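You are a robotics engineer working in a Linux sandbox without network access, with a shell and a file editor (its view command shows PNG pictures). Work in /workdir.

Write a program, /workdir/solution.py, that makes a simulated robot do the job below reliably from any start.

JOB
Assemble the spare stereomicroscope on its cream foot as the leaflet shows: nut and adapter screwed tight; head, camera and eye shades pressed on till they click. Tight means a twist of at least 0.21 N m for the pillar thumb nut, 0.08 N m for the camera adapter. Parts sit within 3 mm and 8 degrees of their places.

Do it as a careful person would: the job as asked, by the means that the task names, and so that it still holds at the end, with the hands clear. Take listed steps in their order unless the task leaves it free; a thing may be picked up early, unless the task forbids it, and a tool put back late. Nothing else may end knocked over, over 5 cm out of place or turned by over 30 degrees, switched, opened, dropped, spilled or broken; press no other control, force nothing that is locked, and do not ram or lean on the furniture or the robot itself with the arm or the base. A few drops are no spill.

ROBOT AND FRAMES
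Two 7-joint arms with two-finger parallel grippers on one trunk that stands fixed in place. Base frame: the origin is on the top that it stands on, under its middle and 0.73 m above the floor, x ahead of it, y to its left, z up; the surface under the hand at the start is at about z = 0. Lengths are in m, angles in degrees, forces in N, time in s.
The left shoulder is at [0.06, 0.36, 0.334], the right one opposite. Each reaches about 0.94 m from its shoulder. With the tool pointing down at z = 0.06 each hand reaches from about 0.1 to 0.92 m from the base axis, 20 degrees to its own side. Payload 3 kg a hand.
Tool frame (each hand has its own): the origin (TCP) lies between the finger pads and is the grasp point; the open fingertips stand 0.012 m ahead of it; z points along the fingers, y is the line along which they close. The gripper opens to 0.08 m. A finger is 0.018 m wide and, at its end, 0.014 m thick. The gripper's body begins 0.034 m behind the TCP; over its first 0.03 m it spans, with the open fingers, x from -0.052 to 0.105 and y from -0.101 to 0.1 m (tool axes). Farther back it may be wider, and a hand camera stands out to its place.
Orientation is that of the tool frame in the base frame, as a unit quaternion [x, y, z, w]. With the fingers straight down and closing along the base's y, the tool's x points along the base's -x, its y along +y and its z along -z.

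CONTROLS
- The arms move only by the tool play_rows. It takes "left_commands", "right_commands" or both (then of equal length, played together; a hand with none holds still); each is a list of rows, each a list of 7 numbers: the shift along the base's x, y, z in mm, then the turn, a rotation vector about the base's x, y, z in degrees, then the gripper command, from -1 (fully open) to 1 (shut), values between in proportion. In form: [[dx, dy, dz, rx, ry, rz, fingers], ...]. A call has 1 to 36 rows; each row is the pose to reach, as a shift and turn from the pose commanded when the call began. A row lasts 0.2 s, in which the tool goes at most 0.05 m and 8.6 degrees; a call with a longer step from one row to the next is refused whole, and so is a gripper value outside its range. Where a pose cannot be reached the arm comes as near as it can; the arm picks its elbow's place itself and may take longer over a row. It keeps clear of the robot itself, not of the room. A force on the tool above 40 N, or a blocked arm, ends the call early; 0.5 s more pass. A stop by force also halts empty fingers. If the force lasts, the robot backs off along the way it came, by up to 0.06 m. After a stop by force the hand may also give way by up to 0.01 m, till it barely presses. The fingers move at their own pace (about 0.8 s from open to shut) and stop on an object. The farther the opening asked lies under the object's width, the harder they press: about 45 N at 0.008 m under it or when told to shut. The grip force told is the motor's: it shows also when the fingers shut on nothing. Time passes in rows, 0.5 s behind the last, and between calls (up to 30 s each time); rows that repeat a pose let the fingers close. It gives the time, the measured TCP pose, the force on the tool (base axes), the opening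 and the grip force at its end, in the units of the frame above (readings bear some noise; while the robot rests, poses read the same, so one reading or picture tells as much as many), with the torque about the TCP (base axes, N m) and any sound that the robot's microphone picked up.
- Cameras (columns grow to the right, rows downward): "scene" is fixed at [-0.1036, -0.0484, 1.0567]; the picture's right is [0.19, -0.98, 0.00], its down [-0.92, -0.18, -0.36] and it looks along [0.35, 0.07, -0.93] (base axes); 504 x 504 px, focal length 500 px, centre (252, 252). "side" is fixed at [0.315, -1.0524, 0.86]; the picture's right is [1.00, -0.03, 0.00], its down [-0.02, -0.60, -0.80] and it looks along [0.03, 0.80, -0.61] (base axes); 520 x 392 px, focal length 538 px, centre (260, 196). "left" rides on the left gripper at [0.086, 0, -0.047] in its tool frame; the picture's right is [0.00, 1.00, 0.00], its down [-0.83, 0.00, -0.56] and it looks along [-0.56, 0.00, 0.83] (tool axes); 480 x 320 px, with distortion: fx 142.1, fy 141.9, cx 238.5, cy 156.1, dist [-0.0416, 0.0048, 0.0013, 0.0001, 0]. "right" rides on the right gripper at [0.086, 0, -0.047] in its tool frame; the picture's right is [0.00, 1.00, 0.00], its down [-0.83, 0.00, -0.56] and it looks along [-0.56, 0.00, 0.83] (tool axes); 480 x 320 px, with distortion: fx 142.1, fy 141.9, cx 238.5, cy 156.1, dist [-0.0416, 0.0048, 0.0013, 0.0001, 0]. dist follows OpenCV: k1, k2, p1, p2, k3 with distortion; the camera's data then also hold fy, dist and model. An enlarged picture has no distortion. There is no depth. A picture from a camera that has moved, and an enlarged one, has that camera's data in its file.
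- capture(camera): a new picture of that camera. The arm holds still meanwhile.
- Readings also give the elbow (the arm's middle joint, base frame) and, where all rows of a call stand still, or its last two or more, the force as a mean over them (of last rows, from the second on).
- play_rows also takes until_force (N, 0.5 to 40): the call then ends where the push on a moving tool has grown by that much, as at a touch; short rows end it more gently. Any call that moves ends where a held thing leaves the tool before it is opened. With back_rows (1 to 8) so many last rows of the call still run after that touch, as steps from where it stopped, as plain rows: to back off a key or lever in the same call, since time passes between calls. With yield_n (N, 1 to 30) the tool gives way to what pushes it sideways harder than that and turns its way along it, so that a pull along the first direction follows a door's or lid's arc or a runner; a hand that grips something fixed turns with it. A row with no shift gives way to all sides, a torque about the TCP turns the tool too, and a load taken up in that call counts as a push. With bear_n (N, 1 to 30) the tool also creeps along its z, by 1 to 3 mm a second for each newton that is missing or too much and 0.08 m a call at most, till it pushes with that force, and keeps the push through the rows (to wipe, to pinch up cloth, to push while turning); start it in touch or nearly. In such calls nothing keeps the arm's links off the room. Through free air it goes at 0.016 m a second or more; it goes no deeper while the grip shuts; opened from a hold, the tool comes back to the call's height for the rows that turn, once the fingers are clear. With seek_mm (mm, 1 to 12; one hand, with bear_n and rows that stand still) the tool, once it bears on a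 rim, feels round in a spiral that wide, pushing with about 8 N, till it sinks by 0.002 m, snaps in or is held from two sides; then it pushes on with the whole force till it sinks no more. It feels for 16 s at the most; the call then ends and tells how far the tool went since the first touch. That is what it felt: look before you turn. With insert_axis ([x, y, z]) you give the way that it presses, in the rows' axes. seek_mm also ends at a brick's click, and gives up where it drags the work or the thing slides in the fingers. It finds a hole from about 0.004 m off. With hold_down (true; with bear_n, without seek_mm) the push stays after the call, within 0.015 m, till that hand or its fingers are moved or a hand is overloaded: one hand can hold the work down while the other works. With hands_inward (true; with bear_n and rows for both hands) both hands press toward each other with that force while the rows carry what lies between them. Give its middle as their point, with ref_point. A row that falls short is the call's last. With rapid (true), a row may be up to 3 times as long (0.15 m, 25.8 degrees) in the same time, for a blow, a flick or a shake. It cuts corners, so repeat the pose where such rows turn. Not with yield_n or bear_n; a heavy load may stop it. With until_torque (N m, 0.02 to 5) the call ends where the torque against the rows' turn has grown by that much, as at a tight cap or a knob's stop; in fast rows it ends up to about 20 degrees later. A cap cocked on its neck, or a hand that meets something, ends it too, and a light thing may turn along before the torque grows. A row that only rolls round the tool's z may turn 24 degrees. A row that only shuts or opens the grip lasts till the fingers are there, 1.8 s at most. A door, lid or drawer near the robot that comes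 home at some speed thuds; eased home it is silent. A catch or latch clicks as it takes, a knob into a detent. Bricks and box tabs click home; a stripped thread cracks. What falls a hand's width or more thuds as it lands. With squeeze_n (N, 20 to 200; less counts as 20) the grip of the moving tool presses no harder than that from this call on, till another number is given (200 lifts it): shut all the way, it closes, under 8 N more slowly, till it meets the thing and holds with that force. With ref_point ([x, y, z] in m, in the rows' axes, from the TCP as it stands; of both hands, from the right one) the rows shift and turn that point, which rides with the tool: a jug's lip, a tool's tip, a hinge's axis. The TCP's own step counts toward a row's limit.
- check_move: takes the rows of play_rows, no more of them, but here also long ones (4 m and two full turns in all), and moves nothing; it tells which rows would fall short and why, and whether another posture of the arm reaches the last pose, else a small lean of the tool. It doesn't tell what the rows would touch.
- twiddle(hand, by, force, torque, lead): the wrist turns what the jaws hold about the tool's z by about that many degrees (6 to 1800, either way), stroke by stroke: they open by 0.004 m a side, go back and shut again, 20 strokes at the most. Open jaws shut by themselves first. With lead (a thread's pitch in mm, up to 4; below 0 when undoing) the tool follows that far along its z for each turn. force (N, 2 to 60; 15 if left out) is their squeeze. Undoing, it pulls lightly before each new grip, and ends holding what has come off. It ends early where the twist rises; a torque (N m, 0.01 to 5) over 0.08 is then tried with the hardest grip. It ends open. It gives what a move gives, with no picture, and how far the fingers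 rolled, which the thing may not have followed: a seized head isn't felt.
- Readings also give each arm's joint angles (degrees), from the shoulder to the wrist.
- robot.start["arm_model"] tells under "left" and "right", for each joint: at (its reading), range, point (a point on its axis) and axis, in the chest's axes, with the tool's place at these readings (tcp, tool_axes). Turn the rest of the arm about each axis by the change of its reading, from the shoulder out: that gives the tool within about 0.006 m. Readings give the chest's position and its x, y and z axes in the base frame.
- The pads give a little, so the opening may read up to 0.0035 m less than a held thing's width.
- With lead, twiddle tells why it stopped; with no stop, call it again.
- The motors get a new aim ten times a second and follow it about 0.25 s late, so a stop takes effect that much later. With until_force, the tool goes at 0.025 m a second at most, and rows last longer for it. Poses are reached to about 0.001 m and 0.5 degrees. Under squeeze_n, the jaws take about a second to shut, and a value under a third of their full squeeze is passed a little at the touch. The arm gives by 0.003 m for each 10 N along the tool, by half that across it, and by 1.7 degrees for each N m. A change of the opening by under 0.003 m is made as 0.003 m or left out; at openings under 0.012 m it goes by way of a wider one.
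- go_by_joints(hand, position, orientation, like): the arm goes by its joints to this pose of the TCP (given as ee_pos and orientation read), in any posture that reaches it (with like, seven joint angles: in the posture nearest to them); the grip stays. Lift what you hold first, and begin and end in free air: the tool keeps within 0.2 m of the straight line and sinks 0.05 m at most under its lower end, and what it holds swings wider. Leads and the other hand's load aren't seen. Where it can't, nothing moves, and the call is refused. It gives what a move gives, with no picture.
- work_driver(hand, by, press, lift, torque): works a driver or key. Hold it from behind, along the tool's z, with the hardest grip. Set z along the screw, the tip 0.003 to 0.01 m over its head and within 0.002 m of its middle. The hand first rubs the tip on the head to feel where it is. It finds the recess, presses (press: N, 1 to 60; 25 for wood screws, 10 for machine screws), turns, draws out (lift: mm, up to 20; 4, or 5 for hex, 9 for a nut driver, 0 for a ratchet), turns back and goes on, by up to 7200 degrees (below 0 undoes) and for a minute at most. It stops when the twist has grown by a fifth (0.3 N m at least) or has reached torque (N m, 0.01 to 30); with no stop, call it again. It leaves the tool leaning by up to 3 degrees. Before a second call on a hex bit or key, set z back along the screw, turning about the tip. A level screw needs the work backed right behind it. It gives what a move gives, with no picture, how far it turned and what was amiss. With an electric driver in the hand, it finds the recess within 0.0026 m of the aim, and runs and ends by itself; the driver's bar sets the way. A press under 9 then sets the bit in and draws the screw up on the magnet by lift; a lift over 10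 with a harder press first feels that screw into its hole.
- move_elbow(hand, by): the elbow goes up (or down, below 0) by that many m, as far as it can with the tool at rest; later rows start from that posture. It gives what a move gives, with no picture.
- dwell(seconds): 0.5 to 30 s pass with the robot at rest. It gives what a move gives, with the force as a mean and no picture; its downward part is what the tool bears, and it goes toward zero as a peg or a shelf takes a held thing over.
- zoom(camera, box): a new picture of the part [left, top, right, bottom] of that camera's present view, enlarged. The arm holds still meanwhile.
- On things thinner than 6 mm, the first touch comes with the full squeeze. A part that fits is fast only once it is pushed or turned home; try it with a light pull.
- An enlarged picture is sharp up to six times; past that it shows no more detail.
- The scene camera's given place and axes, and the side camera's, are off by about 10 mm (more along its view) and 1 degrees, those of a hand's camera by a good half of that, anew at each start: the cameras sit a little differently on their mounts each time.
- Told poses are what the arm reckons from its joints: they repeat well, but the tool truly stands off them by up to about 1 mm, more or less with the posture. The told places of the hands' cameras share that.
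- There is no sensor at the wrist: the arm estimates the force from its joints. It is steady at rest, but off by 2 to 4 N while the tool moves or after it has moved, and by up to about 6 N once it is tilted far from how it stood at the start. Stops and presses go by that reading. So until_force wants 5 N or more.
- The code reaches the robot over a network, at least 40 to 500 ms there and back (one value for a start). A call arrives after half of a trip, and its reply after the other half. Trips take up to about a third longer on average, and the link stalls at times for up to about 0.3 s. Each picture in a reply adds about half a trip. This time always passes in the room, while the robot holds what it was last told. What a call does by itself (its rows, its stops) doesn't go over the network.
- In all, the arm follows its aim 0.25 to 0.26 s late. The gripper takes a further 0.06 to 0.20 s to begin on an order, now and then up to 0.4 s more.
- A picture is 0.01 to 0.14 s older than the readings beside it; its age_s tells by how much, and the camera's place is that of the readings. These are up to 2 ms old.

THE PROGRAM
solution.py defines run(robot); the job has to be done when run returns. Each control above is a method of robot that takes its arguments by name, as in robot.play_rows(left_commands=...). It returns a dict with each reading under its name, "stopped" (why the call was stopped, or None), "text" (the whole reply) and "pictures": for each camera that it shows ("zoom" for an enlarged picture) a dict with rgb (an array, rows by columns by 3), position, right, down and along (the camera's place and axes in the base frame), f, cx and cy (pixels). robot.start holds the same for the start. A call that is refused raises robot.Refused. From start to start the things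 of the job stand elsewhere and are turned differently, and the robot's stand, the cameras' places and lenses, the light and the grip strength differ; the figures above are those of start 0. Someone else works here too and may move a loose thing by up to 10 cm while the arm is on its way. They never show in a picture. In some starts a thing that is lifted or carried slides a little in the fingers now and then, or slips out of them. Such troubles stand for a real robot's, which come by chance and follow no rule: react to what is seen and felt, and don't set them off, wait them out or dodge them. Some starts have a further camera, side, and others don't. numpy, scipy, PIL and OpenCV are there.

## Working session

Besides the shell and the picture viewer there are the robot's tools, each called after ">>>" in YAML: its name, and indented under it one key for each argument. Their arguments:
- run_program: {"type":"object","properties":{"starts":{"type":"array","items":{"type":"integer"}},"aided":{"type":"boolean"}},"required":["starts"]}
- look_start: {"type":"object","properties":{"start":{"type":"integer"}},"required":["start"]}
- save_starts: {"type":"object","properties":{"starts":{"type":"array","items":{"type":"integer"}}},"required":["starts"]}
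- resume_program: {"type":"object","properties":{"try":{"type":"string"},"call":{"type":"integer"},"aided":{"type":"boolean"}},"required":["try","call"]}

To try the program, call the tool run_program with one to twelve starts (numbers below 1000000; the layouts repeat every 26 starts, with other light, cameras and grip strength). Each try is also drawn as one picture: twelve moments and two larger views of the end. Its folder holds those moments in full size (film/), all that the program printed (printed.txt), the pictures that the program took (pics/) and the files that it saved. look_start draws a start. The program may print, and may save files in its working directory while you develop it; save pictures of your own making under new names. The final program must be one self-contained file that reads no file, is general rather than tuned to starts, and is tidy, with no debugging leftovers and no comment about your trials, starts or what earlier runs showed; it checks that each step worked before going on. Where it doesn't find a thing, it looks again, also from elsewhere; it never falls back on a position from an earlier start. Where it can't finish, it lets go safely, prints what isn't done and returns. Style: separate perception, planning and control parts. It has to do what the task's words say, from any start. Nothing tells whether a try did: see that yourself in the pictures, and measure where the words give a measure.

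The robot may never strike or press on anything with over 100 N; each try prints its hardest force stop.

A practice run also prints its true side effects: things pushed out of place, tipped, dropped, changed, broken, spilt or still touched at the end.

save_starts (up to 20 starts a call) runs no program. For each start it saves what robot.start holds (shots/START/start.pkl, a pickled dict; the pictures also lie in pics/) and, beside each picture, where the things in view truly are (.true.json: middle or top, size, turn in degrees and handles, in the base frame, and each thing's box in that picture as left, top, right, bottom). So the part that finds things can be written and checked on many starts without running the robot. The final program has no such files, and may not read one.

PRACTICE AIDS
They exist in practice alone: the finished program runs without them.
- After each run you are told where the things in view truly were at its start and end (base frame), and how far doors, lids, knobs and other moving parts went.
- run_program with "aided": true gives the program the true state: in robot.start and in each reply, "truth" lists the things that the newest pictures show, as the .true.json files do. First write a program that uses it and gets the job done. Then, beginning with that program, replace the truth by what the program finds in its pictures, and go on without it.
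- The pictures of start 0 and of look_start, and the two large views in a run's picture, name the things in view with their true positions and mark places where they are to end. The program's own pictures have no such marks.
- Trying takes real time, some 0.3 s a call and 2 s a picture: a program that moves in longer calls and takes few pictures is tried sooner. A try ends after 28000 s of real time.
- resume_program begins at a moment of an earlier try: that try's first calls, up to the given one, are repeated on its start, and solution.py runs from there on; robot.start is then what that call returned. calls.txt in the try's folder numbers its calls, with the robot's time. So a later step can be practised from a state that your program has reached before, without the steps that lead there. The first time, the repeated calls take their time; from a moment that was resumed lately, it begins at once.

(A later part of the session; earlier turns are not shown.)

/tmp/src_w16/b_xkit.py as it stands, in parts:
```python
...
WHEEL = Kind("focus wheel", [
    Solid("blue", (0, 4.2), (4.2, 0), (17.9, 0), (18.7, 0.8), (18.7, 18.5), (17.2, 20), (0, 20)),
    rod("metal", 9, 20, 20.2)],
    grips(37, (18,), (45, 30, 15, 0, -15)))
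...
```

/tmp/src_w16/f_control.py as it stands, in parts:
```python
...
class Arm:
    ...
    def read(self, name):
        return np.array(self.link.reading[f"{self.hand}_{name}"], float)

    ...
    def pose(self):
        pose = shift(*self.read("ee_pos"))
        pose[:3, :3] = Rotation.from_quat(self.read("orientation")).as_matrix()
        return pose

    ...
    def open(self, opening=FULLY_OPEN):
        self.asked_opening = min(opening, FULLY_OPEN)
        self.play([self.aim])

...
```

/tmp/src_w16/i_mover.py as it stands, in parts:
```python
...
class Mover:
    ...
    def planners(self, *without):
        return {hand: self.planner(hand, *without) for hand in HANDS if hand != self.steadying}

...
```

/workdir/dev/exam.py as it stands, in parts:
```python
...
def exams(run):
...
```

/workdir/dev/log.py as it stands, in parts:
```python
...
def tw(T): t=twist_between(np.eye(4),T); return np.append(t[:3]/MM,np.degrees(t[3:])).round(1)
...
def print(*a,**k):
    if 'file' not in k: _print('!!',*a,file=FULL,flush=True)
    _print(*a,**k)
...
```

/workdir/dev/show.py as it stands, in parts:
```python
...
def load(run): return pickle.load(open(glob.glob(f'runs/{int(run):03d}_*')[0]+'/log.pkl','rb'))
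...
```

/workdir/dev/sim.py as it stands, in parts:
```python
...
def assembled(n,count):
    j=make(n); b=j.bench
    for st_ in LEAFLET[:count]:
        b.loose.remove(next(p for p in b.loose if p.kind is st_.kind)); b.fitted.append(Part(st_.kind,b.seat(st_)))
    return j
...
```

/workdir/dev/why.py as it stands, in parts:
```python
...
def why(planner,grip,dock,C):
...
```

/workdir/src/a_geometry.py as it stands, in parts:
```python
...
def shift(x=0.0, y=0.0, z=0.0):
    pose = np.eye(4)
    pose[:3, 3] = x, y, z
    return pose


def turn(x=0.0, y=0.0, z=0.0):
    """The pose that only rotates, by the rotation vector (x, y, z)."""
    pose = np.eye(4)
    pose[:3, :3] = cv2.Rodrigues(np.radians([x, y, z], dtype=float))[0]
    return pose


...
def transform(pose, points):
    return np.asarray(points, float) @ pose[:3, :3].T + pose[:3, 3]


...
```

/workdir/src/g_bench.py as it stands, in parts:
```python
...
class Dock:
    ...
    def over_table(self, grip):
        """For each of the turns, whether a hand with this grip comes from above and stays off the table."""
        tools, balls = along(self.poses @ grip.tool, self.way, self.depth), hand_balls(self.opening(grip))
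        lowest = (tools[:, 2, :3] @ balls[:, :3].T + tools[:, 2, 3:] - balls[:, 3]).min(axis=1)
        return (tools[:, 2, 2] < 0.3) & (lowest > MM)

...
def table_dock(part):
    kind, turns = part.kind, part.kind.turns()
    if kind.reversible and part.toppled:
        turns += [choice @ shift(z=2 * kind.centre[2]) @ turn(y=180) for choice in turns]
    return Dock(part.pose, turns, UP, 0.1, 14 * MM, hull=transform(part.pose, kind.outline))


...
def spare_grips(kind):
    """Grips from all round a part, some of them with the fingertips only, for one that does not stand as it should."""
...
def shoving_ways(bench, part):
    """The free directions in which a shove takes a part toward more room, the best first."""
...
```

```bash
cd /workdir && cat dev/why.py | cut -c1-220; cat dev/sim.py | cut -c1-200 | head -70
```

```text
__name__='x'; exec(open('/workdir/dev/sim.py').read())
def why(planner,grip,dock,C):
    balls=hand_balls(min(grip.width+dock.gape,FULLY_OPEN)); body,fingers=balls[:len(HAND_BALLS)],balls[len(HAND_BALLS):]
    for choice in dock.turns:
        tool=dock.pose@choice@grip.tool
        if tool[2,2]>.3: continue
        for c,way in dock.ways(tool,planner.obstacles):
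            path=[along(tool,way,l) for l in np.linspace(dock.length,dock.depth,7)]
            if planner.hand_clearance(path[-1],fingers)<.0002 or planner.hand_clearance(path[:-1]+[along(path[-1],way,.005)],fingers).min()<.0015: C['finger']+=1; continue
            if planner.hand_clearance(path,body).min()<.003: C['body']+=1; continue
            Q=planner.kinematics.postures(path[0])
            if not len(Q): C['noIK']+=1; continue
            cost,run=planner.best_run(path)
            if cost<np.inf: C['OK']+=1; continue
            runs,counts=planner.foresee(Q,path); ok=counts==7
            C['follow' if not ok.any() else 'odd' if np.isfinite(planner.strain(runs[ok])).any() else 'slack' if planner.kinematics.slack(runs[ok]).min(1).max()<2.5 else 'arm']+=1
for a in sys.argv[1:]:
    n,i=map(int,a.split(':')); step=LEAFLET[i]; j=make(n); b=j.bench
    for st_ in LEAFLET[:i]:
        if st_.kind is not step.kind: b.loose.remove(next(p for p in b.loose if p.kind is st_.kind))
        b.fitted.append(Part(st_.kind,b.seat(st_)))
    for part in [p for p in b.loose if p.kind is step.kind]:
        r=[]
        for h,pl in j.mover.planners(part).items():
            C=Counter()
            for g in step.kind.grips: why(pl,g,table_dock(part),C)
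            r.append((h[0],dict(C)))
        if not any('OK' in c for _,c in r):
            near=sorted((round(np.linalg.norm((p.centre-part.centre)[:2])*1000),p.kind.name) for p in b.parts(part) if p.kind is not STAND)[:3]
            print(n,step.kind.name,(part.centre[:2]*1000).round(),round(heading(part.pose)),r,near)
        else: print(n,step.kind.name,(part.centre[:2]*1000).round(),'pickable',[h for h,c in r if 'OK' in c])
# kinematic dry run of the whole job with perfect knowledge
exec(open('/workdir/dev/show.py').read().split("if __name__")[0])
import time,traceback
LAY=pickle.load(open('dev/layouts.pkl','rb'))
class Mock:
    class Refused(Exception): pass
    def __init__(s,i):
        s.start=pickle.load(open(f'/workdir/shots/{i%13}/start.pkl','rb')); s.s=dict(s.start,stopped=None); s.k={h:Kinematics(h,s.start) for h in HANDS}; s.resets=0; s.rows=0; s.width=.03
        for h in HANDS: s.setq(h,PARKED)
        s.start.update(s.s)
    def setq(s,h,q):
        T=s.k[h].tool(np.array(q)); s.s=dict(s.s); s.s[h+'_joint angles']=list(q); s.s[h+'_ee_pos']=list(T[:3,3]); s.s[h+'_orientation']=list(Rotation.from_matrix(T[:3,:3]).as_quat()); return s.s
    def go_by_joints(s,hand,position,orientation,like):
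        s.resets+=1; T=shift(*position); T[:3,:3]=Rotation.from_quat(orientation).as_matrix(); return dict(s.setq(hand,s.k[hand].track(np.array(like)[None],T)[0][0]))
    def play_rows(s,left_commands=None,right_commands=None,**kw):
        for h,rows in(('left',left_commands),('right',right_commands)):
            if rows:
                q=np.array(s.s[h+'_joint angles'])[None]; T0=s.k[h].tool(q[0]); s.rows+=len(rows)
                for r in rows:
                    T=turn(*r[3:6])@T0; T[:3,3]=T0[:3,3]+np.array(r[:3])/1000; q,_=s.k[h].track(q,T)
                    if s.k[h].slack(q[0])<0: print('    LIMIT',h,q[0].round()); return dict(s.s,stopped='limit')
                s.setq(h,q[0]); s.s[h+'_width']=.04*(1-rows[-1][6]) or s.width
        return dict(s.s)
    def twiddle(s,**kw): return dict(s.s,stopped='torque asked for',**{'fingers rolled':100})
Observer.look=Observer.find_load=lambda *a:None
for m in('find_loose','find_assembly','find_seat'): setattr(Observer,m,lambda *a:None)
def fos(s,v,step):
    b=s.bench
    if not b.perched: b.perched=Part(step.kind,b.seat(step)@mm(z=step.stop*(step.action=='screw')))
Observer.find_on_seat=fos
_screw=Handler.screw
def screw(s,h,a,step): r=_screw(s,h,a,step); s.bench.perched.pose=s.bench.seat(step); return r
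Handler.screw=screw
_grasp=Handler.grasp
def grasp(s,hand,grip,name): s.link.robot.width=grip.width; _grasp(s,hand,grip,name)
Handler.grasp=grasp
Handler.press=lambda *a:None
_ins=Handler.insert
Handler.insert=lambda s,h,step: s.mover.arms[h].touch(s.aim_at_seat(h,step,step.stop),7,.002)
OUT=[]
_pick=Handler.pick
def pick(s,T,part,step):
    OUT.append(f"{part.kind.name[:5]}{T.hand[0].upper()}{T.cost:.0f}"+('r' if T.place.dock.pose[2,3]<.1 and np.linalg.norm(T.place.dock.pose[:2,3]-s.bench.foot.pose[:2,3])>.08 else '')); ORIG[part.kin
    if VERB: print('  pick',part.kind.name,T.hand,(part.centre*1000).round(),'grip',tw(T.grip.tool@FINGERS_DOWN),'cost %.1f %.1f %.1f'%(T.cost,T.pick.cost,T.place.cost),T.pick.posture.round(),T.place.
    _pick(s,T,part,step)
Handler.pick=pick
ORIG={}; LAST=[None]; VERB=os.environ.get('V')
def search(s):
    if LAST[0] and LAST[0].kind in s.missing(): s.bench.loose.append(LAST[0])
Surveyor.review=search
_st=Handler.steady_head
def st(s,h,g,a,o): OUT.append(f"HOLD{h[0].upper()}{a.cost:.0f}/{g.tool[0,3]*1000:.0f}/{angle_between(g.tool[:3,2],-UP):.0f}"); _st(s,h,g,a,o)
Handler.steady_head=st
Observer.examine=Surveyor.measure_foot=lambda *a:None
_sh=Handler.shove
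def sh(s,v,*a): OUT.append(f'SHOVE{v.hand[0]}{v.approach.cost:.0f}'); return _sh(s,v,*a)
Handler.shove=sh
def make(n):
    L=LAY[n%26]; j=Job(Mock(n)); b=j.bench; b.room=walls(*L['top']); j.surveyor.top=L['top']; b.fixtures.append(Part(EASEL,L['easel'])); b.fitted=[Part(FOOT,L['foot'].copy())]; b.loose=[Part(KN[k],p.c
    S=pickle.load(open(f'/workdir/shots/{n%13}/start.pkl','rb'))
    for h,c in j.observer.cameras.items():
        T=shift(*S[h+'_ee_pos']); T[:3,:3]=Rotation.from_quat(S[h+'_orientation']).as_matrix(); c.told_mounts=[inverse(T)@camera_pose(c.lens)]
    return j
def assembled(n,count):
    j=make(n); b=j.bench
    for st_ in LEAFLET[:count]:
        b.loose.remove(next(p for p in b.loose if p.kind is st_.kind)); b.fitted.append(Part(st_.kind,b.seat(st_)))
    return j
if __name__=='__main__' and len(sys.argv)>1:
  for n in map(int,sys.argv[1:]):
```

```bash
cd /workdir && cat > dev/t_y.py <<'E'
import sys; A=sys.argv[1:]; sys.argv=sys.argv[:1]
exec(open('/workdir/dev/why.py').read())
j=assembled(37,7); b=j.bench
part=next(p for p in b.loose if p.kind is WHEEL)
rest=[r for r in WHEEL.rests if abs(r[2,2])<.1][0]
print([tw(r) for r in WHEEL.rests])
for yaw in (90,-90,75,105,-75,-105):
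    P=turn(z=yaw-np.degrees(np.arctan2(rest[1,2],rest[0,2])))@rest; c=transform(P,WHEEL.centre); part.pose=shift(.015-c[0],.255-c[1])@P
    r=[]
    for h,pl in j.mover.planners(part).items():
        C=Counter()
        for g in WHEEL.grips+spare_grips(WHEEL):
            if table_dock(part).over_table(g).any(): why(pl,g,table_dock(part),C)
        r.append((h[0],dict(C)))
    print(yaw,part.pose[:3,2],r,len(shoving_ways(b,part)),flush=True)
E
export OMP_NUM_THREADS=1 OPENBLAS_NUM_THREADS=1; time python3 dev/t_y.py; python3 - <<'E'
import pickle,numpy as np
np.set_printoptions(suppress=True,precision=3)
E=pickle.load(open('/workdir/runs/080_start37/exams.pkl','rb'))
print(type(E),len(E)); 
for e in E[:8]: print([ (x if not hasattr(x,'shape') else x.round(3).tolist()) for x in (e.values() if isinstance(e,dict) else e)])
E
```

```text
[array([0., 0., 0., 0., 0., 0.]), array([ 10.1,   0. ,  18.6,   0. , -90. ,   0. ]), array([ -0. ,   0. ,  20.2,   0. , 180. ,   0. ])]
90 [-0.  1.  0.] [('l', {'finger': 20701, 'body': 102, 'arm': 4}), ('r', {'finger': 20701, 'body': 106})] 7
-90 [ 0. -1.  0.] [('l', {'finger': 20707, 'body': 103, 'arm': 4}), ('r', {'finger': 20707, 'body': 107})] 7
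75 [0.26 0.97 0.  ] [('l', {'finger': 20256, 'body': 180, 'arm': 8}), ('r', {'finger': 20256, 'body': 188})] 6
105 [-0.26  0.97  0.  ] [('l', {'finger': 20302, 'body': 1}), ('r', {'finger': 20302, 'body': 1})] 6
-75 [ 0.26 -0.97  0.  ] [('l', {'finger': 20350, 'body': 2}), ('r', {'finger': 20350, 'body': 2})] 6
-105 [-0.26 -0.97  0.  ] [('l', {'finger': 20122, 'body': 148, 'arm': 8}), ('r', {'finger': 20122, 'body': 156})] 6
<class 'list'> 21
['focus wheel', [92, 93], [[('robot', array([[   0., -100.],
       [   1., -100.],
       [   1.,  -34.],
       [   0.,  -34.]]), array([ 29., 100.]), array([[ 0.488,  0.867, -0.105,  0.096],
       [ 0.848, -0.499, -0.179,  0.084],
       [-0.208, -0.002, -0.978,  0.168],
       [ 0.   ,  0.   ,  0.   ,  1.   ]])), ('robot', array([[  0. , -11. ],
       [  1. , -11. ],
       [  1. ,  12.5],
       [  0. ,  12.5]]), array([9. , 6.3]), array([[ 0.488,  0.867, -0.105,  0.119],
       [ 0.848, -0.499, -0.179,  0.07 ],
       [-0.208, -0.002, -0.978,  0.168],
       [ 0.   ,  0.   ,  0.   ,  1.   ]])), ('robot', array([[  0., -36.],
       [  1., -36.],
       [  1.,  -9.],
       [  0.,  -9.]]), array([10., 13.]), array([[ 0.488,  0.867, -0.105,  0.131],
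       [ 0.848, -0.499, -0.179,  0.063],
       [-0.208, -0.002, -0.978,  0.168],
       [ 0.   ,  0.   ,  0.   ,  1.   ]])), ('robot', array([[  0. , -11. ],
       [  1. , -11. ],
       [  1. ,  12.5],
       [  0. ,  12.5]]), array([9. , 6.3]), array([[ 0.488,  0.867, -0.105,  0.072],
       [ 0.848, -0.499, -0.179,  0.097],
       [-0.208, -0.002, -0.978,  0.168],
       [ 0.   ,  0.   ,  0.   ,  1.   ]])), ('robot', array([[  0., -36.],
       [  1., -36.],
       [  1.,  -9.],
       [  0.,  -9.]]), array([10., 13.]), array([[ 0.488,  0.867, -0.105,  0.061],
       [ 0.848, -0.499, -0.179,  0.104],
       [-0.208, -0.002, -0.978,  0.168],
       [ 0.   ,  0.   ,  0.   ,  1.   ]])), ('black', array([[ 0.,  0.],
       [49.,  0.],
       [49., 88.],
       [ 0., 88.]]), array([0., 0.]), array([[1., 0., 0., 0.],
       [0., 1., 0., 0.],
       [0., 0., 1., 0.],
       [0., 0., 0., 1.]])), ('black', array([[  0.,  87.],
       [  1.,  87.],
       [  1., 110.],
       [  0., 110.]]), array([96., 27.]), array([[ 1.   ,  0.   ,  0.   , -0.022],
       [ 0.   ,  1.   ,  0.   ,  0.   ],
       [ 0.   ,  0.   ,  1.   ,  0.   ],
       [ 0.   ,  0.   ,  0.   ,  1.   ]])), ('black', array([[  0.,   0.],
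       [ 26.,   0.],
       [ 26., 900.],
       [  0., 900.]]), array([0., 0.]), array([[ 0.988,  0.   , -0.156, -0.014],
       [ 0.   ,  1.   ,  0.   ,  0.   ],
       [ 0.156,  0.   ,  0.988,  0.108],
       [ 0.   ,  0.   ,  0.   ,  1.   ]])), ('cream', array([[ 0.,  0.],
       [10.,  0.],
       [10., 20.],
       [ 0., 20.]]), array([74., 85.]), array([[ 1.  ,  0.  ,  0.  , -0.01],
       [ 0.  ,  1.  ,  0.  ,  0.36],
       [ 0.  ,  0.  ,  1.  ,  0.  ],
       [ 0.  ,  0.  ,  0.  ,  1.  ]])), ('cream', array([[ 0.,  0.],
       [72.,  0.],
       [72., 60.],
       [ 0., 60.]]), array([40.,  0.]), array([[1.  , 0.  , 0.  , 0.02],
       [0.  , 1.  , 0.  , 0.36],
       [0.  , 0.  , 1.  , 0.  ],
       [0.  , 0.  , 0.  , 1.  ]])), ('cream', array([[  0.,  60.],
       [ 64.,  60.],
       [ 64., 140.],
       [  0., 140.]]), array([20.,  0.]), array([[1.  , 0.  , 0.  , 0.04],
       [0.  , 1.  , 0.  , 0.36],
       [0.  , 0.  , 1.  , 0.  ],
       [0.  , 0.  , 0.  , 1.  ]])), ('cream', array([[  0., 140.],
       [ 57., 140.],
       [ 57., 330.],
       [  0., 330.]]), array([0., 0.]), array([[1.  , 0.  , 0.  , 0.06],
       [0.  , 1.  , 0.  , 0.36],
       [0.  , 0.  , 1.  , 0.  ],
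       [0.  , 0.  , 0.  , 1.  ]])), ('cream', array([[ 0.,  0.],
       [10.,  0.],
       [10., 20.],
       [ 0., 20.]]), array([74., 85.]), array([[ 1.  ,  0.  ,  0.  , -0.01],
       [ 0.  ,  1.  ,  0.  , -0.36],
       [ 0.  ,  0.  ,  1.  ,  0.  ],
       [ 0.  ,  0.  ,  0.  ,  1.  ]])), ('cream', array([[ 0.,  0.],
       [72.,  0.],
       [72., 60.],
       [ 0., 60.]]), array([40.,  0.]), array([[ 1.  ,  0.  ,  0.  ,  0.02],
       [ 0.  ,  1.  ,  0.  , -0.36],
       [ 0.  ,  0.  ,  1.  ,  0.  ],
       [ 0.  ,  0.  ,  0.  ,  1.  ]])), ('cream', array([[  0.,  60.],
       [ 64.,  60.],
       [ 64., 140.],
       [  0., 140.]]), array([20.,  0.]), array([[ 1.  ,  0.  ,  0.  ,  0.04],
       [ 0.  ,  1.  ,  0.  , -0.36],
       [ 0.  ,  0.  ,  1.  ,  0.  ],
       [ 0.  ,  0.  ,  0.  ,  1.  ]])), ('cream', array([[  0., 140.],
       [ 57., 140.],
       [ 57., 330.],
       [  0., 330.]]), array([0., 0.]), array([[ 1.  ,  0.  ,  0.  ,  0.06],
       [ 0.  ,  1.  ,  0.  , -0.36],
       [ 0.  ,  0.  ,  1.  ,  0.  ],
       [ 0.  ,  0.  ,  0.  ,  1.  ]])), ('black', array([[19.3,  0. ],
       [23.5,  0. ],
       [25.5,  2. ],
       [25.5, 21.5],
       [29.3, 21.5],
       [29.3, 35. ],
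       [20.7, 35. ],
       [19.3, 33.4]]), array([0., 0.]), array([[ 1.   ,  0.   , -0.   ,  0.211],
       [-0.   ,  1.   ,  0.   ,  0.085],
       [ 0.   , -0.   ,  1.   ,  0.   ],
       [ 0.   ,  0.   ,  0.   ,  1.   ]])), ('cream', array([[25. ,  2.8],
       [25.6,  2.8],
       [25.6,  6.6],
       [25. ,  6.6]]), array([0., 0.]), array([[ 1.   ,  0.   , -0.   ,  0.211],
       [-0.   ,  1.   ,  0.   ,  0.085],
       [ 0.   , -0.   ,  1.   ,  0.   ],
       [ 0.   ,  0.   ,  0.   ,  1.   ]])), ('yellow', array([[28.8, 24.9],
       [29.4, 24.9],
       [29.4, 31.2],
       [28.8, 31.2]]), array([0., 0.]), array([[ 1.   ,  0.   , -0.   ,  0.211],
       [-0.   ,  1.   ,  0.   ,  0.085],
       [ 0.   , -0.   ,  1.   ,  0.   ],
       [ 0.   ,  0.   ,  0.   ,  1.   ]])), ('metal', array([[ 0. ,  0. ],
       [10. ,  0. ],
       [10. , 19.3],
       [ 0. , 19.3]]), array([0., 0.]), array([[ 1.   ,  0.   ,  0.   ,  0.189],
       [-0.   ,  1.   ,  0.   , -0.087],
       [-0.   , -0.   ,  1.   ,  0.   ],
       [ 0.   ,  0.   ,  0.   ,  1.   ]])), ('black', array([[ 0. , 19.3],
       [14.3, 19.3],
       [14.3, 41.2],
       [ 0. , 41.2]]), array([0., 0.]), array([[ 1.   ,  0.   ,  0.   ,  0.189],
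       [-0.   ,  1.   ,  0.   , -0.087],
       [-0.   , -0.   ,  1.   ,  0.   ],
       [ 0.   ,  0.   ,  0.   ,  1.   ]])), ('cream', array([[13.8, 20.7],
       [14.4, 20.7],
       [14.4, 22.8],
       [13.8, 22.8]]), array([0., 0.]), array([[ 1.   ,  0.   ,  0.   ,  0.189],
       [-0.   ,  1.   ,  0.   , -0.087],
       [-0.   , -0.   ,  1.   ,  0.   ],
       [ 0.   ,  0.   ,  0.   ,  1.   ]])), ('black', array([[ 0. , 41.2],
       [12. , 41.2],
       [12. , 47.8],
       [10.8, 49. ],
       [ 0. , 49. ]]), array([0., 0.]), array([[ 1.   ,  0.   ,  0.   ,  0.189],
       [-0.   ,  1.   ,  0.   , -0.087],
       [-0.   , -0.   ,  1.   ,  0.   ],
       [ 0.   ,  0.   ,  0.   ,  1.   ]])), ('glass', array([[ 0. , 49. ],
       [ 9. , 49. ],
       [ 9. , 49.1],
       [ 0. , 49.1]]), array([0., 0.]), array([[ 1.   ,  0.   ,  0.   ,  0.189],
       [-0.   ,  1.   ,  0.   , -0.087],
       [-0.   , -0.   ,  1.   ,  0.   ],
       [ 0.   ,  0.   ,  0.   ,  1.   ]]))], [('robot', array([[   0., -100.],
       [   1., -100.],
       [   1.,  -34.],
       [   0.,  -34.]]), array([ 29., 100.]), array([[ 0.799, -0.576, -0.172,  0.128],
       [-0.563, -0.818,  0.121, -0.055],
       [-0.21 , -0.   , -0.978,  0.168],
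       [ 0.   ,  0.   ,  0.   ,  1.   ]])), ('robot', array([[  0. , -11. ],
       [  1. , -11. ],
       [  1. ,  12.5],
       [  0. ,  12.5]]), array([9. , 6.3]), array([[ 0.799, -0.576, -0.172,  0.112],
       [-0.563, -0.818,  0.121, -0.077],
       [-0.21 , -0.   , -0.978,  0.168],
       [ 0.   ,  0.   ,  0.   ,  1.   ]])), ('robot', array([[  0., -36.],
       [  1., -36.],
       [  1.,  -9.],
       [  0.,  -9.]]), array([10., 13.]), array([[ 0.799, -0.576, -0.172,  0.105],
       [-0.563, -0.818,  0.121, -0.088],
       [-0.21 , -0.   , -0.978,  0.168],
       [ 0.   ,  0.   ,  0.   ,  1.   ]])), ('robot', array([[  0. , -11. ],
       [  1. , -11. ],
       [  1. ,  12.5],
       [  0. ,  12.5]]), array([9. , 6.3]), array([[ 0.799, -0.576, -0.172,  0.143],
       [-0.563, -0.818,  0.121, -0.033],
       [-0.21 , -0.   , -0.978,  0.168],
       [ 0.   ,  0.   ,  0.   ,  1.   ]])), ('robot', array([[  0., -36.],
       [  1., -36.],
       [  1.,  -9.],
       [  0.,  -9.]]), array([10., 13.]), array([[ 0.799, -0.576, -0.172,  0.151],
       [-0.563, -0.818,  0.121, -0.022],
       [-0.21 , -0.   , -0.978,  0.168],
       [ 0.   ,  0.   ,  0.   ,  1.   ]])), ('black', array([[ 0.,  0.],
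       [49.,  0.],
       [49., 88.],
       [ 0., 88.]]), array([0., 0.]), array([[1., 0., 0., 0.],
       [0., 1., 0., 0.],
       [0., 0., 1., 0.],
       [0., 0., 0., 1.]])), ('black', array([[  0.,  87.],
       [  1.,  87.],
       [  1., 110.],
       [  0., 110.]]), array([96., 27.]), array([[ 1.   ,  0.   ,  0.   , -0.022],
       [ 0.   ,  1.   ,  0.   ,  0.   ],
       [ 0.   ,  0.   ,  1.   ,  0.   ],
       [ 0.   ,  0.   ,  0.   ,  1.   ]])), ('black', array([[  0.,   0.],
       [ 26.,   0.],
       [ 26., 900.],
       [  0., 900.]]), array([0., 0.]), array([[ 0.988,  0.   , -0.156, -0.014],
       [ 0.   ,  1.   ,  0.   ,  0.   ],
       [ 0.156,  0.   ,  0.988,  0.108],
       [ 0.   ,  0.   ,  0.   ,  1.   ]])), ('cream', array([[ 0.,  0.],
       [10.,  0.],
       [10., 20.],
       [ 0., 20.]]), array([74., 85.]), array([[ 1.  ,  0.  ,  0.  , -0.01],
       [ 0.  ,  1.  ,  0.  ,  0.36],
       [ 0.  ,  0.  ,  1.  ,  0.  ],
       [ 0.  ,  0.  ,  0.  ,  1.  ]])), ('cream', array([[ 0.,  0.],
       [72.,  0.],
       [72., 60.],
       [ 0., 60.]]), array([40.,  0.]), array([[1.  , 0.  , 0.  , 0.02],
       [0.  , 1.  , 0.  , 0.36],
       [0.  , 0.  , 1.  , 0.  ],
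       [0.  , 0.  , 0.  , 1.  ]])), ('cream', array([[  0.,  60.],
       [ 64.,  60.],
       [ 64., 140.],
       [  0., 140.]]), array([20.,  0.]), array([[1.  , 0.  , 0.  , 0.04],
       [0.  , 1.  , 0.  , 0.36],
       [0.  , 0.  , 1.  , 0.  ],
       [0.  , 0.  , 0.  , 1.  ]])), ('cream', array([[  0., 140.],
       [ 57., 140.],
       [ 57., 330.],
       [  0., 330.]]), array([0., 0.]), array([[1.  , 0.  , 0.  , 0.06],
       [0.  , 1.  , 0.  , 0.36],
       [0.  , 0.  , 1.  , 0.  ],
       [0.  , 0.  , 0.  , 1.  ]])), ('cream', array([[ 0.,  0.],
       [10.,  0.],
       [10., 20.],
       [ 0., 20.]]), array([74., 85.]), array([[ 1.  ,  0.  ,  0.  , -0.01],
       [ 0.  ,  1.  ,  0.  , -0.36],
       [ 0.  ,  0.  ,  1.  ,  0.  ],
       [ 0.  ,  0.  ,  0.  ,  1.  ]])), ('cream', array([[ 0.,  0.],
       [72.,  0.],
       [72., 60.],
       [ 0., 60.]]), array([40.,  0.]), array([[ 1.  ,  0.  ,  0.  ,  0.02],
       [ 0.  ,  1.  ,  0.  , -0.36],
       [ 0.  ,  0.  ,  1.  ,  0.  ],
       [ 0.  ,  0.  ,  0.  ,  1.  ]])), ('cream', array([[  0.,  60.],
       [ 64.,  60.],
       [ 64., 140.],
       [  0., 140.]]), array([20.,  0.]), array([[ 1.  ,  0.  ,  0.  ,  0.04],
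       [ 0.  ,  1.  ,  0.  , -0.36],
       [ 0.  ,  0.  ,  1.  ,  0.  ],
       [ 0.  ,  0.  ,  0.  ,  1.  ]])), ('cream', array([[  0., 140.],
       [ 57., 140.],
       [ 57., 330.],
       [  0., 330.]]), array([0., 0.]), array([[ 1.  ,  0.  ,  0.  ,  0.06],
       [ 0.  ,  1.  ,  0.  , -0.36],
       [ 0.  ,  0.  ,  1.  ,  0.  ],
       [ 0.  ,  0.  ,  0.  ,  1.  ]])), ('black', array([[19.3,  0. ],
       [23.5,  0. ],
       [25.5,  2. ],
       [25.5, 21.5],
       [29.3, 21.5],
       [29.3, 35. ],
       [20.7, 35. ],
       [19.3, 33.4]]), array([0., 0.]), array([[ 1.   ,  0.   , -0.   ,  0.211],
       [-0.   ,  1.   ,  0.   ,  0.085],
       [ 0.   , -0.   ,  1.   ,  0.   ],
       [ 0.   ,  0.   ,  0.   ,  1.   ]])), ('cream', array([[25. ,  2.8],
       [25.6,  2.8],
       [25.6,  6.6],
       [25. ,  6.6]]), array([0., 0.]), array([[ 1.   ,  0.   , -0.   ,  0.211],
       [-0.   ,  1.   ,  0.   ,  0.085],
       [ 0.   , -0.   ,  1.   ,  0.   ],
       [ 0.   ,  0.   ,  0.   ,  1.   ]])), ('yellow', array([[28.8, 24.9],
       [29.4, 24.9],
       [29.4, 31.2],
       [28.8, 31.2]]), array([0., 0.]), array([[ 1.   ,  0.   , -0.   ,  0.211],
       [-0.   ,  1.   ,  0.   ,  0.085],
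       [ 0.   , -0.   ,  1.   ,  0.   ],
       [ 0.   ,  0.   ,  0.   ,  1.   ]])), ('metal', array([[ 0. ,  0. ],
       [10. ,  0. ],
       [10. , 19.3],
       [ 0. , 19.3]]), array([0., 0.]), array([[ 1.   ,  0.   ,  0.   ,  0.189],
       [-0.   ,  1.   ,  0.   , -0.087],
       [-0.   , -0.   ,  1.   ,  0.   ],
       [ 0.   ,  0.   ,  0.   ,  1.   ]])), ('black', array([[ 0. , 19.3],
       [14.3, 19.3],
       [14.3, 41.2],
       [ 0. , 41.2]]), array([0., 0.]), array([[ 1.   ,  0.   ,  0.   ,  0.189],
       [-0.   ,  1.   ,  0.   , -0.087],
       [-0.   , -0.   ,  1.   ,  0.   ],
       [ 0.   ,  0.   ,  0.   ,  1.   ]])), ('cream', array([[13.8, 20.7],
       [14.4, 20.7],
       [14.4, 22.8],
       [13.8, 22.8]]), array([0., 0.]), array([[ 1.   ,  0.   ,  0.   ,  0.189],
       [-0.   ,  1.   ,  0.   , -0.087],
       [-0.   , -0.   ,  1.   ,  0.   ],
       [ 0.   ,  0.   ,  0.   ,  1.   ]])), ('black', array([[ 0. , 41.2],
       [12. , 41.2],
       [12. , 47.8],
       [10.8, 49. ],
       [ 0. , 49. ]]), array([0., 0.]), array([[ 1.   ,  0.   ,  0.   ,  0.189],
       [-0.   ,  1.   ,  0.   , -0.087],
       [-0.   , -0.   ,  1.   ,  0.   ],
       [ 0.   ,  0.   ,  0.   ,  1.   ]])), ('glass', array([[ 0. , 49. ],
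       [ 9. , 49. ],
       [ 9. , 49.1],
       [ 0. , 49.1]]), array([0., 0.]), array([[ 1.   ,  0.   ,  0.   ,  0.189],
       [-0.   ,  1.   ,  0.   , -0.087],
       [-0.   , -0.   ,  1.   ,  0.   ],
       [ 0.   ,  0.   ,  0.   ,  1.   ]]))]], [0.048, 0.0], None]
['focus wheel', [94, 95], [[('robot', array([[   0., -100.],
       [   1., -100.],
       [   1.,  -34.],
       [   0.,  -34.]]), array([ 29., 100.]), array([[-0.978, -0.003,  0.21 ,  0.577],
       [-0.004,  1.   , -0.001,  0.361],
       [-0.21 , -0.002, -0.978,  0.168],
       [ 0.   ,  0.   ,  0.   ,  1.   ]])), ('robot', array([[  0. , -11. ],
       [  1. , -11. ],
       [  1. ,  12.5],
       [  0. ,  12.5]]), array([9. , 6.3]), array([[-0.978, -0.003,  0.21 ,  0.577],
       [-0.004,  1.   , -0.001,  0.388],
       [-0.21 , -0.002, -0.978,  0.168],
       [ 0.   ,  0.   ,  0.   ,  1.   ]])), ('robot', array([[  0., -36.],
       [  1., -36.],
       [  1.,  -9.],
       [  0.,  -9.]]), array([10., 13.]), array([[-0.978, -0.003,  0.21 ,  0.577],
       [-0.004,  1.   , -0.001,  0.401],
       [-0.21 , -0.002, -0.978,  0.168],
       [ 0.   ,  0.   ,  0.   ,  1.   ]])), ('robot', array([[  0. , -11. ],
       [  1. , -11. ],
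< truncated lines 328-1735 >
...), ('robot', array([[  0. , -11. ],
       [  1. , -11. ],
       [  1. ,  12.5],
       [  0. ,  12.5]]), array([9. , 6.3]), array([[-0.905, -0.419,  0.079,  0.493],
       [-0.417,  0.908,  0.039,  0.147],
       [-0.088,  0.002, -0.996,  0.261],
       [ 0.   ,  0.   ,  0.   ,  1.   ]])), ('robot', array([[  0., -36.],
       [  1., -36.],
       [  1.,  -9.],
       [  0.,  -9.]]), array([10., 13.]), array([[-0.905, -0.419,  0.079,  0.488],
       [-0.417,  0.908,  0.039,  0.159],
       [-0.088,  0.002, -0.996,  0.261],
       [ 0.   ,  0.   ,  0.   ,  1.   ]])), ('robot', array([[  0. , -11. ],
       [  1. , -11. ],
       [  1. ,  12.5],
       [  0. ,  12.5]]), array([9. , 6.3]), array([[-0.905, -0.419,  0.079,  0.519],
       [-0.417,  0.908,  0.039,  0.092],
       [-0.088,  0.002, -0.996,  0.261],
       [ 0.   ,  0.   ,  0.   ,  1.   ]])), ('robot', array([[  0., -36.],
       [  1., -36.],
       [  1.,  -9.],
       [  0.,  -9.]]), array([10., 13.]), array([[-0.905, -0.419,  0.079,  0.524],
       [-0.417,  0.908,  0.039,  0.08 ],
       [-0.088,  0.002, -0.996,  0.261],
       [ 0.   ,  0.   ,  0.   ,  1.   ]])), ('cream', array([[ 0., -4.],
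       [ 1., -4.],
       [ 1.,  0.],
       [ 0.,  0.]]), array([149., 210.]), array([[ 0.485, -0.017, -0.874,  0.573],
       [ 0.009,  1.   , -0.014, -0.038],
       [ 0.874, -0.001,  0.485,  0.135],
       [ 0.   ,  0.   ,  0.   ,  1.   ]])), ('metal', array([[0., 0.],
       [1., 0.],
       [1., 3.],
       [0., 3.]]), array([ 94., 210.]), array([[ 1.   , -0.017,  0.   ,  0.595],
       [ 0.017,  1.   ,  0.001, -0.038],
       [-0.   , -0.001,  1.   , -0.   ],
       [ 0.   ,  0.   ,  0.   ,  1.   ]]))]], [0.648, 0.182], None]
['focus wheel', [125, 126], [[('robot', array([[   0., -100.],
       [   1., -100.],
       [   1.,  -34.],
       [   0.,  -34.]]), array([ 29., 100.]), array([[ 0.803,  0.571, -0.17 ,  0.123],
       [ 0.558, -0.821, -0.119,  0.041],
       [-0.207,  0.   , -0.978,  0.164],
       [ 0.   ,  0.   ,  0.   ,  1.   ]])), ('robot', array([[  0. , -11. ],
       [  1. , -11. ],
       [  1. ,  12.5],
       [  0. ,  12.5]]), array([9. , 6.3]), array([[ 0.803,  0.571, -0.17 ,  0.14 ],
       [ 0.558, -0.821, -0.119,  0.016],
       [-0.207,  0.   , -0.978,  0.164],
       [ 0.   ,  0.   ,  0.   ,  1.   ]])), ('robot', array([[  0., -36.],
       [  1., -36.],
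       [  1.,  -9.],
       [  0.,  -9.]]), array([10., 13.]), array([[ 0.803,  0.571, -0.17 ,  0.148],
       [ 0.558, -0.821, -0.119,  0.005],
       [-0.207,  0.   , -0.978,  0.164],
       [ 0.   ,  0.   ,  0.   ,  1.   ]])), ('robot', array([[  0. , -11. ],
       [  1. , -11. ],
       [  1. ,  12.5],
       [  0. ,  12.5]]), array([9. , 6.3]), array([[ 0.803,  0.571, -0.17 ,  0.106],
       [ 0.558, -0.821, -0.119,  0.066],
       [-0.207,  0.   , -0.978,  0.164],
       [ 0.   ,  0.   ,  0.   ,  1.   ]])), ('robot', array([[  0., -36.],
       [  1., -36.],
       [  1.,  -9.],
       [  0.,  -9.]]), array([10., 13.]), array([[ 0.803,  0.571, -0.17 ,  0.098],
       [ 0.558, -0.821, -0.119,  0.076],
       [-0.207,  0.   , -0.978,  0.164],
       [ 0.   ,  0.   ,  0.   ,  1.   ]])), ('black', array([[ 0.,  0.],
       [49.,  0.],
       [49., 88.],
       [ 0., 88.]]), array([0., 0.]), array([[1., 0., 0., 0.],
       [0., 1., 0., 0.],
       [0., 0., 1., 0.],
       [0., 0., 0., 1.]])), ('black', array([[  0.,  87.],
       [  1.,  87.],
       [  1., 110.],
       [  0., 110.]]), array([96., 27.]), array([[ 1.   ,  0.   ,  0.   , -0.022],
       [ 0.   ,  1.   ,  0.   ,  0.   ],
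       [ 0.   ,  0.   ,  1.   ,  0.   ],
       [ 0.   ,  0.   ,  0.   ,  1.   ]])), ('black', array([[  0.,   0.],
       [ 26.,   0.],
       [ 26., 900.],
       [  0., 900.]]), array([0., 0.]), array([[ 0.988,  0.   , -0.156, -0.014],
       [ 0.   ,  1.   ,  0.   ,  0.   ],
       [ 0.156,  0.   ,  0.988,  0.108],
       [ 0.   ,  0.   ,  0.   ,  1.   ]])), ('cream', array([[ 0.,  0.],
       [10.,  0.],
       [10., 20.],
       [ 0., 20.]]), array([74., 85.]), array([[ 1.  ,  0.  ,  0.  , -0.01],
       [ 0.  ,  1.  ,  0.  ,  0.36],
       [ 0.  ,  0.  ,  1.  ,  0.  ],
       [ 0.  ,  0.  ,  0.  ,  1.  ]])), ('cream', array([[ 0.,  0.],
       [72.,  0.],
       [72., 60.],
       [ 0., 60.]]), array([40.,  0.]), array([[1.  , 0.  , 0.  , 0.02],
       [0.  , 1.  , 0.  , 0.36],
       [0.  , 0.  , 1.  , 0.  ],
       [0.  , 0.  , 0.  , 1.  ]])), ('cream', array([[  0.,  60.],
       [ 64.,  60.],
       [ 64., 140.],
       [  0., 140.]]), array([20.,  0.]), array([[1.  , 0.  , 0.  , 0.04],
       [0.  , 1.  , 0.  , 0.36],
       [0.  , 0.  , 1.  , 0.  ],
       [0.  , 0.  , 0.  , 1.  ]])), ('cream', array([[  0., 140.],
       [ 57., 140.],
       [ 57., 330.],
       [  0., 330.]]), array([0., 0.]), array([[1.  , 0.  , 0.  , 0.06],
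       [0.  , 1.  , 0.  , 0.36],
       [0.  , 0.  , 1.  , 0.  ],
       [0.  , 0.  , 0.  , 1.  ]])), ('cream', array([[ 0.,  0.],
       [10.,  0.],
       [10., 20.],
       [ 0., 20.]]), array([74., 85.]), array([[ 1.  ,  0.  ,  0.  , -0.01],
       [ 0.  ,  1.  ,  0.  , -0.36],
       [ 0.  ,  0.  ,  1.  ,  0.  ],
       [ 0.  ,  0.  ,  0.  ,  1.  ]])), ('cream', array([[ 0.,  0.],
       [72.,  0.],
       [72., 60.],
       [ 0., 60.]]), array([40.,  0.]), array([[ 1.  ,  0.  ,  0.  ,  0.02],
       [ 0.  ,  1.  ,  0.  , -0.36],
       [ 0.  ,  0.  ,  1.  ,  0.  ],
       [ 0.  ,  0.  ,  0.  ,  1.  ]])), ('cream', array([[  0.,  60.],
       [ 64.,  60.],
       [ 64., 140.],
       [  0., 140.]]), array([20.,  0.]), array([[ 1.  ,  0.  ,  0.  ,  0.04],
       [ 0.  ,  1.  ,  0.  , -0.36],
       [ 0.  ,  0.  ,  1.  ,  0.  ],
       [ 0.  ,  0.  ,  0.  ,  1.  ]])), ('cream', array([[  0., 140.],
       [ 57., 140.],
       [ 57., 330.],
       [  0., 330.]]), array([0., 0.]), array([[ 1.  ,  0.  ,  0.  ,  0.06],
       [ 0.  ,  1.  ,  0.  , -0.36],
       [ 0.  ,  0.  ,  1.  ,  0.  ],
       [ 0.  ,  0.  ,  0.  ,  1.  ]])), ('black', array([[19.3,  0. ],
       [23.5,  0. ],
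       [25.5,  2. ],
       [25.5, 21.5],
       [29.3, 21.5],
       [29.3, 35. ],
       [20.7, 35. ],
       [19.3, 33.4]]), array([0., 0.]), array([[ 1.   ,  0.   , -0.   ,  0.211],
       [-0.   ,  1.   ,  0.   ,  0.085],
       [ 0.   , -0.   ,  1.   ,  0.   ],
       [ 0.   ,  0.   ,  0.   ,  1.   ]])), ('cream', array([[25. ,  2.8],
       [25.6,  2.8],
       [25.6,  6.6],
       [25. ,  6.6]]), array([0., 0.]), array([[ 1.   ,  0.   , -0.   ,  0.211],
       [-0.   ,  1.   ,  0.   ,  0.085],
       [ 0.   , -0.   ,  1.   ,  0.   ],
       [ 0.   ,  0.   ,  0.   ,  1.   ]])), ('yellow', array([[28.8, 24.9],
       [29.4, 24.9],
       [29.4, 31.2],
       [28.8, 31.2]]), array([0., 0.]), array([[ 1.   ,  0.   , -0.   ,  0.211],
       [-0.   ,  1.   ,  0.   ,  0.085],
       [ 0.   , -0.   ,  1.   ,  0.   ],
       [ 0.   ,  0.   ,  0.   ,  1.   ]])), ('metal', array([[ 0. ,  0. ],
       [10. ,  0. ],
       [10. , 19.3],
       [ 0. , 19.3]]), array([0., 0.]), array([[ 1.   ,  0.   ,  0.   ,  0.189],
       [-0.   ,  1.   ,  0.   , -0.087],
       [-0.   , -0.   ,  1.   ,  0.   ],
       [ 0.   ,  0.   ,  0.   ,  1.   ]])), ('black', array([[ 0. , 19.3],
       [14.3, 19.3],
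       [14.3, 41.2],
       [ 0. , 41.2]]), array([0., 0.]), array([[ 1.   ,  0.   ,  0.   ,  0.189],
       [-0.   ,  1.   ,  0.   , -0.087],
       [-0.   , -0.   ,  1.   ,  0.   ],
       [ 0.   ,  0.   ,  0.   ,  1.   ]])), ('cream', array([[13.8, 20.7],
       [14.4, 20.7],
       [14.4, 22.8],
       [13.8, 22.8]]), array([0., 0.]), array([[ 1.   ,  0.   ,  0.   ,  0.189],
       [-0.   ,  1.   ,  0.   , -0.087],
       [-0.   , -0.   ,  1.   ,  0.   ],
       [ 0.   ,  0.   ,  0.   ,  1.   ]])), ('black', array([[ 0. , 41.2],
       [12. , 41.2],
       [12. , 47.8],
       [10.8, 49. ],
       [ 0. , 49. ]]), array([0., 0.]), array([[ 1.   ,  0.   ,  0.   ,  0.189],
       [-0.   ,  1.   ,  0.   , -0.087],
       [-0.   , -0.   ,  1.   ,  0.   ],
       [ 0.   ,  0.   ,  0.   ,  1.   ]])), ('glass', array([[ 0. , 49. ],
       [ 9. , 49. ],
       [ 9. , 49.1],
       [ 0. , 49.1]]), array([0., 0.]), array([[ 1.   ,  0.   ,  0.   ,  0.189],
       [-0.   ,  1.   ,  0.   , -0.087],
       [-0.   , -0.   ,  1.   ,  0.   ],
       [ 0.   ,  0.   ,  0.   ,  1.   ]]))], [('robot', array([[   0., -100.],
       [   1., -100.],
       [   1.,  -34.],
       [   0.,  -34.]]), array([ 29., 100.]), array([[ 0.818, -0.575,  0.004,  0.079],
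       [-0.575, -0.818, -0.001, -0.034],
       [ 0.004, -0.002, -1.   ,  0.234],
       [ 0.   ,  0.   ,  0.   ,  1.   ]])), ('robot', array([[  0. , -11. ],
       [  1. , -11. ],
       [  1. ,  12.5],
       [  0. ,  12.5]]), array([9. , 6.3]), array([[ 0.818, -0.575,  0.004,  0.061],
       [-0.575, -0.818, -0.001, -0.059],
       [ 0.004, -0.002, -1.   ,  0.234],
       [ 0.   ,  0.   ,  0.   ,  1.   ]])), ('robot', array([[  0., -36.],
       [  1., -36.],
       [  1.,  -9.],
       [  0.,  -9.]]), array([10., 13.]), array([[ 0.818, -0.575,  0.004,  0.054],
       [-0.575, -0.818, -0.001, -0.07 ],
       [ 0.004, -0.002, -1.   ,  0.234],
       [ 0.   ,  0.   ,  0.   ,  1.   ]])), ('robot', array([[  0. , -11. ],
       [  1. , -11. ],
       [  1. ,  12.5],
       [  0. ,  12.5]]), array([9. , 6.3]), array([[ 0.818, -0.575,  0.004,  0.096],
       [-0.575, -0.818, -0.001, -0.01 ],
       [ 0.004, -0.002, -1.   ,  0.234],
       [ 0.   ,  0.   ,  0.   ,  1.   ]])), ('robot', array([[  0., -36.],
       [  1., -36.],
       [  1.,  -9.],
       [  0.,  -9.]]), array([10., 13.]), array([[ 0.818, -0.575,  0.004,  0.104],
       [-0.575, -0.818, -0.001,  0.001],
       [ 0.004, -0.002, -1.   ,  0.234],
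       [ 0.   ,  0.   ,  0.   ,  1.   ]])), ('black', array([[ 0.,  0.],
       [49.,  0.],
       [49., 88.],
       [ 0., 88.]]), array([0., 0.]), array([[1., 0., 0., 0.],
       [0., 1., 0., 0.],
       [0., 0., 1., 0.],
       [0., 0., 0., 1.]])), ('black', array([[  0.,  87.],
       [  1.,  87.],
       [  1., 110.],
       [  0., 110.]]), array([96., 27.]), array([[ 1.   ,  0.   ,  0.   , -0.022],
       [ 0.   ,  1.   ,  0.   ,  0.   ],
       [ 0.   ,  0.   ,  1.   ,  0.   ],
       [ 0.   ,  0.   ,  0.   ,  1.   ]])), ('black', array([[  0.,   0.],
       [ 26.,   0.],
       [ 26., 900.],
       [  0., 900.]]), array([0., 0.]), array([[ 0.988,  0.   , -0.156, -0.014],
       [ 0.   ,  1.   ,  0.   ,  0.   ],
       [ 0.156,  0.   ,  0.988,  0.108],
       [ 0.   ,  0.   ,  0.   ,  1.   ]])), ('cream', array([[ 0.,  0.],
       [10.,  0.],
       [10., 20.],
       [ 0., 20.]]), array([74., 85.]), array([[ 1.  ,  0.  ,  0.  , -0.01],
       [ 0.  ,  1.  ,  0.  ,  0.36],
       [ 0.  ,  0.  ,  1.  ,  0.  ],
       [ 0.  ,  0.  ,  0.  ,  1.  ]])), ('cream', array([[ 0.,  0.],
       [72.,  0.],
       [72., 60.],
       [ 0., 60.]]), array([40.,  0.]), array([[1.  , 0.  , 0.  , 0.02],
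       [0.  , 1.  , 0.  , 0.36],
       [0.  , 0.  , 1.  , 0.  ],
       [0.  , 0.  , 0.  , 1.  ]])), ('cream', array([[  0.,  60.],
       [ 64.,  60.],
       [ 64., 140.],
       [  0., 140.]]), array([20.,  0.]), array([[1.  , 0.  , 0.  , 0.04],
       [0.  , 1.  , 0.  , 0.36],
       [0.  , 0.  , 1.  , 0.  ],
       [0.  , 0.  , 0.  , 1.  ]])), ('cream', array([[  0., 140.],
       [ 57., 140.],
       [ 57., 330.],
       [  0., 330.]]), array([0., 0.]), array([[1.  , 0.  , 0.  , 0.06],
       [0.  , 1.  , 0.  , 0.36],
       [0.  , 0.  , 1.  , 0.  ],
       [0.  , 0.  , 0.  , 1.  ]])), ('cream', array([[ 0.,  0.],
       [10.,  0.],
       [10., 20.],
       [ 0., 20.]]), array([74., 85.]), array([[ 1.  ,  0.  ,  0.  , -0.01],
       [ 0.  ,  1.  ,  0.  , -0.36],
       [ 0.  ,  0.  ,  1.  ,  0.  ],
       [ 0.  ,  0.  ,  0.  ,  1.  ]])), ('cream', array([[ 0.,  0.],
       [72.,  0.],
       [72., 60.],
       [ 0., 60.]]), array([40.,  0.]), array([[ 1.  ,  0.  ,  0.  ,  0.02],
       [ 0.  ,  1.  ,  0.  , -0.36],
       [ 0.  ,  0.  ,  1.  ,  0.  ],
       [ 0.  ,  0.  ,  0.  ,  1.  ]])), ('cream', array([[  0.,  60.],
       [ 64.,  60.],
       [ 64., 140.],
       [  0., 140.]]), array([20.,  0.]), array([[ 1.  ,  0.  ,  0.  ,  0.04],
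       [ 0.  ,  1.  ,  0.  , -0.36],
       [ 0.  ,  0.  ,  1.  ,  0.  ],
       [ 0.  ,  0.  ,  0.  ,  1.  ]])), ('cream', array([[  0., 140.],
       [ 57., 140.],
       [ 57., 330.],
       [  0., 330.]]), array([0., 0.]), array([[ 1.  ,  0.  ,  0.  ,  0.06],
       [ 0.  ,  1.  ,  0.  , -0.36],
       [ 0.  ,  0.  ,  1.  ,  0.  ],
       [ 0.  ,  0.  ,  0.  ,  1.  ]])), ('black', array([[19.3,  0. ],
       [23.5,  0. ],
       [25.5,  2. ],
       [25.5, 21.5],
       [29.3, 21.5],
       [29.3, 35. ],
       [20.7, 35. ],
       [19.3, 33.4]]), array([0., 0.]), array([[ 1.   ,  0.   , -0.   ,  0.211],
       [-0.   ,  1.   ,  0.   ,  0.085],
       [ 0.   , -0.   ,  1.   ,  0.   ],
       [ 0.   ,  0.   ,  0.   ,  1.   ]])), ('cream', array([[25. ,  2.8],
       [25.6,  2.8],
       [25.6,  6.6],
       [25. ,  6.6]]), array([0., 0.]), array([[ 1.   ,  0.   , -0.   ,  0.211],
       [-0.   ,  1.   ,  0.   ,  0.085],
       [ 0.   , -0.   ,  1.   ,  0.   ],
       [ 0.   ,  0.   ,  0.   ,  1.   ]])), ('yellow', array([[28.8, 24.9],
       [29.4, 24.9],
       [29.4, 31.2],
       [28.8, 31.2]]), array([0., 0.]), array([[ 1.   ,  0.   , -0.   ,  0.211],
       [-0.   ,  1.   ,  0.   ,  0.085],
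       [ 0.   , -0.   ,  1.   ,  0.   ],
       [ 0.   ,  0.   ,  0.   ,  1.   ]])), ('metal', array([[ 0. ,  0. ],
       [10. ,  0. ],
       [10. , 19.3],
       [ 0. , 19.3]]), array([0., 0.]), array([[ 1.   ,  0.   ,  0.   ,  0.189],
       [-0.   ,  1.   ,  0.   , -0.087],
       [-0.   , -0.   ,  1.   ,  0.   ],
       [ 0.   ,  0.   ,  0.   ,  1.   ]])), ('black', array([[ 0. , 19.3],
       [14.3, 19.3],
       [14.3, 41.2],
       [ 0. , 41.2]]), array([0., 0.]), array([[ 1.   ,  0.   ,  0.   ,  0.189],
       [-0.   ,  1.   ,  0.   , -0.087],
       [-0.   , -0.   ,  1.   ,  0.   ],
       [ 0.   ,  0.   ,  0.   ,  1.   ]])), ('cream', array([[13.8, 20.7],
       [14.4, 20.7],
       [14.4, 22.8],
       [13.8, 22.8]]), array([0., 0.]), array([[ 1.   ,  0.   ,  0.   ,  0.189],
       [-0.   ,  1.   ,  0.   , -0.087],
       [-0.   , -0.   ,  1.   ,  0.   ],
       [ 0.   ,  0.   ,  0.   ,  1.   ]])), ('black', array([[ 0. , 41.2],
       [12. , 41.2],
       [12. , 47.8],
       [10.8, 49. ],
       [ 0. , 49. ]]), array([0., 0.]), array([[ 1.   ,  0.   ,  0.   ,  0.189],
       [-0.   ,  1.   ,  0.   , -0.087],
       [-0.   , -0.   ,  1.   ,  0.   ],
       [ 0.   ,  0.   ,  0.   ,  1.   ]])), ('glass', array([[ 0. , 49. ],
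       [ 9. , 49. ],
       [ 9. , 49.1],
       [ 0. , 49.1]]), array([0., 0.]), array([[ 1.   ,  0.   ,  0.   ,  0.189],
       [-0.   ,  1.   ,  0.   , -0.087],
       [-0.   , -0.   ,  1.   ,  0.   ],
       [ 0.   ,  0.   ,  0.   ,  1.   ]]))]], [0.047, -0.009], None]
real	2m24.563s
user	2m23.342s
sys	0m0.161s
```

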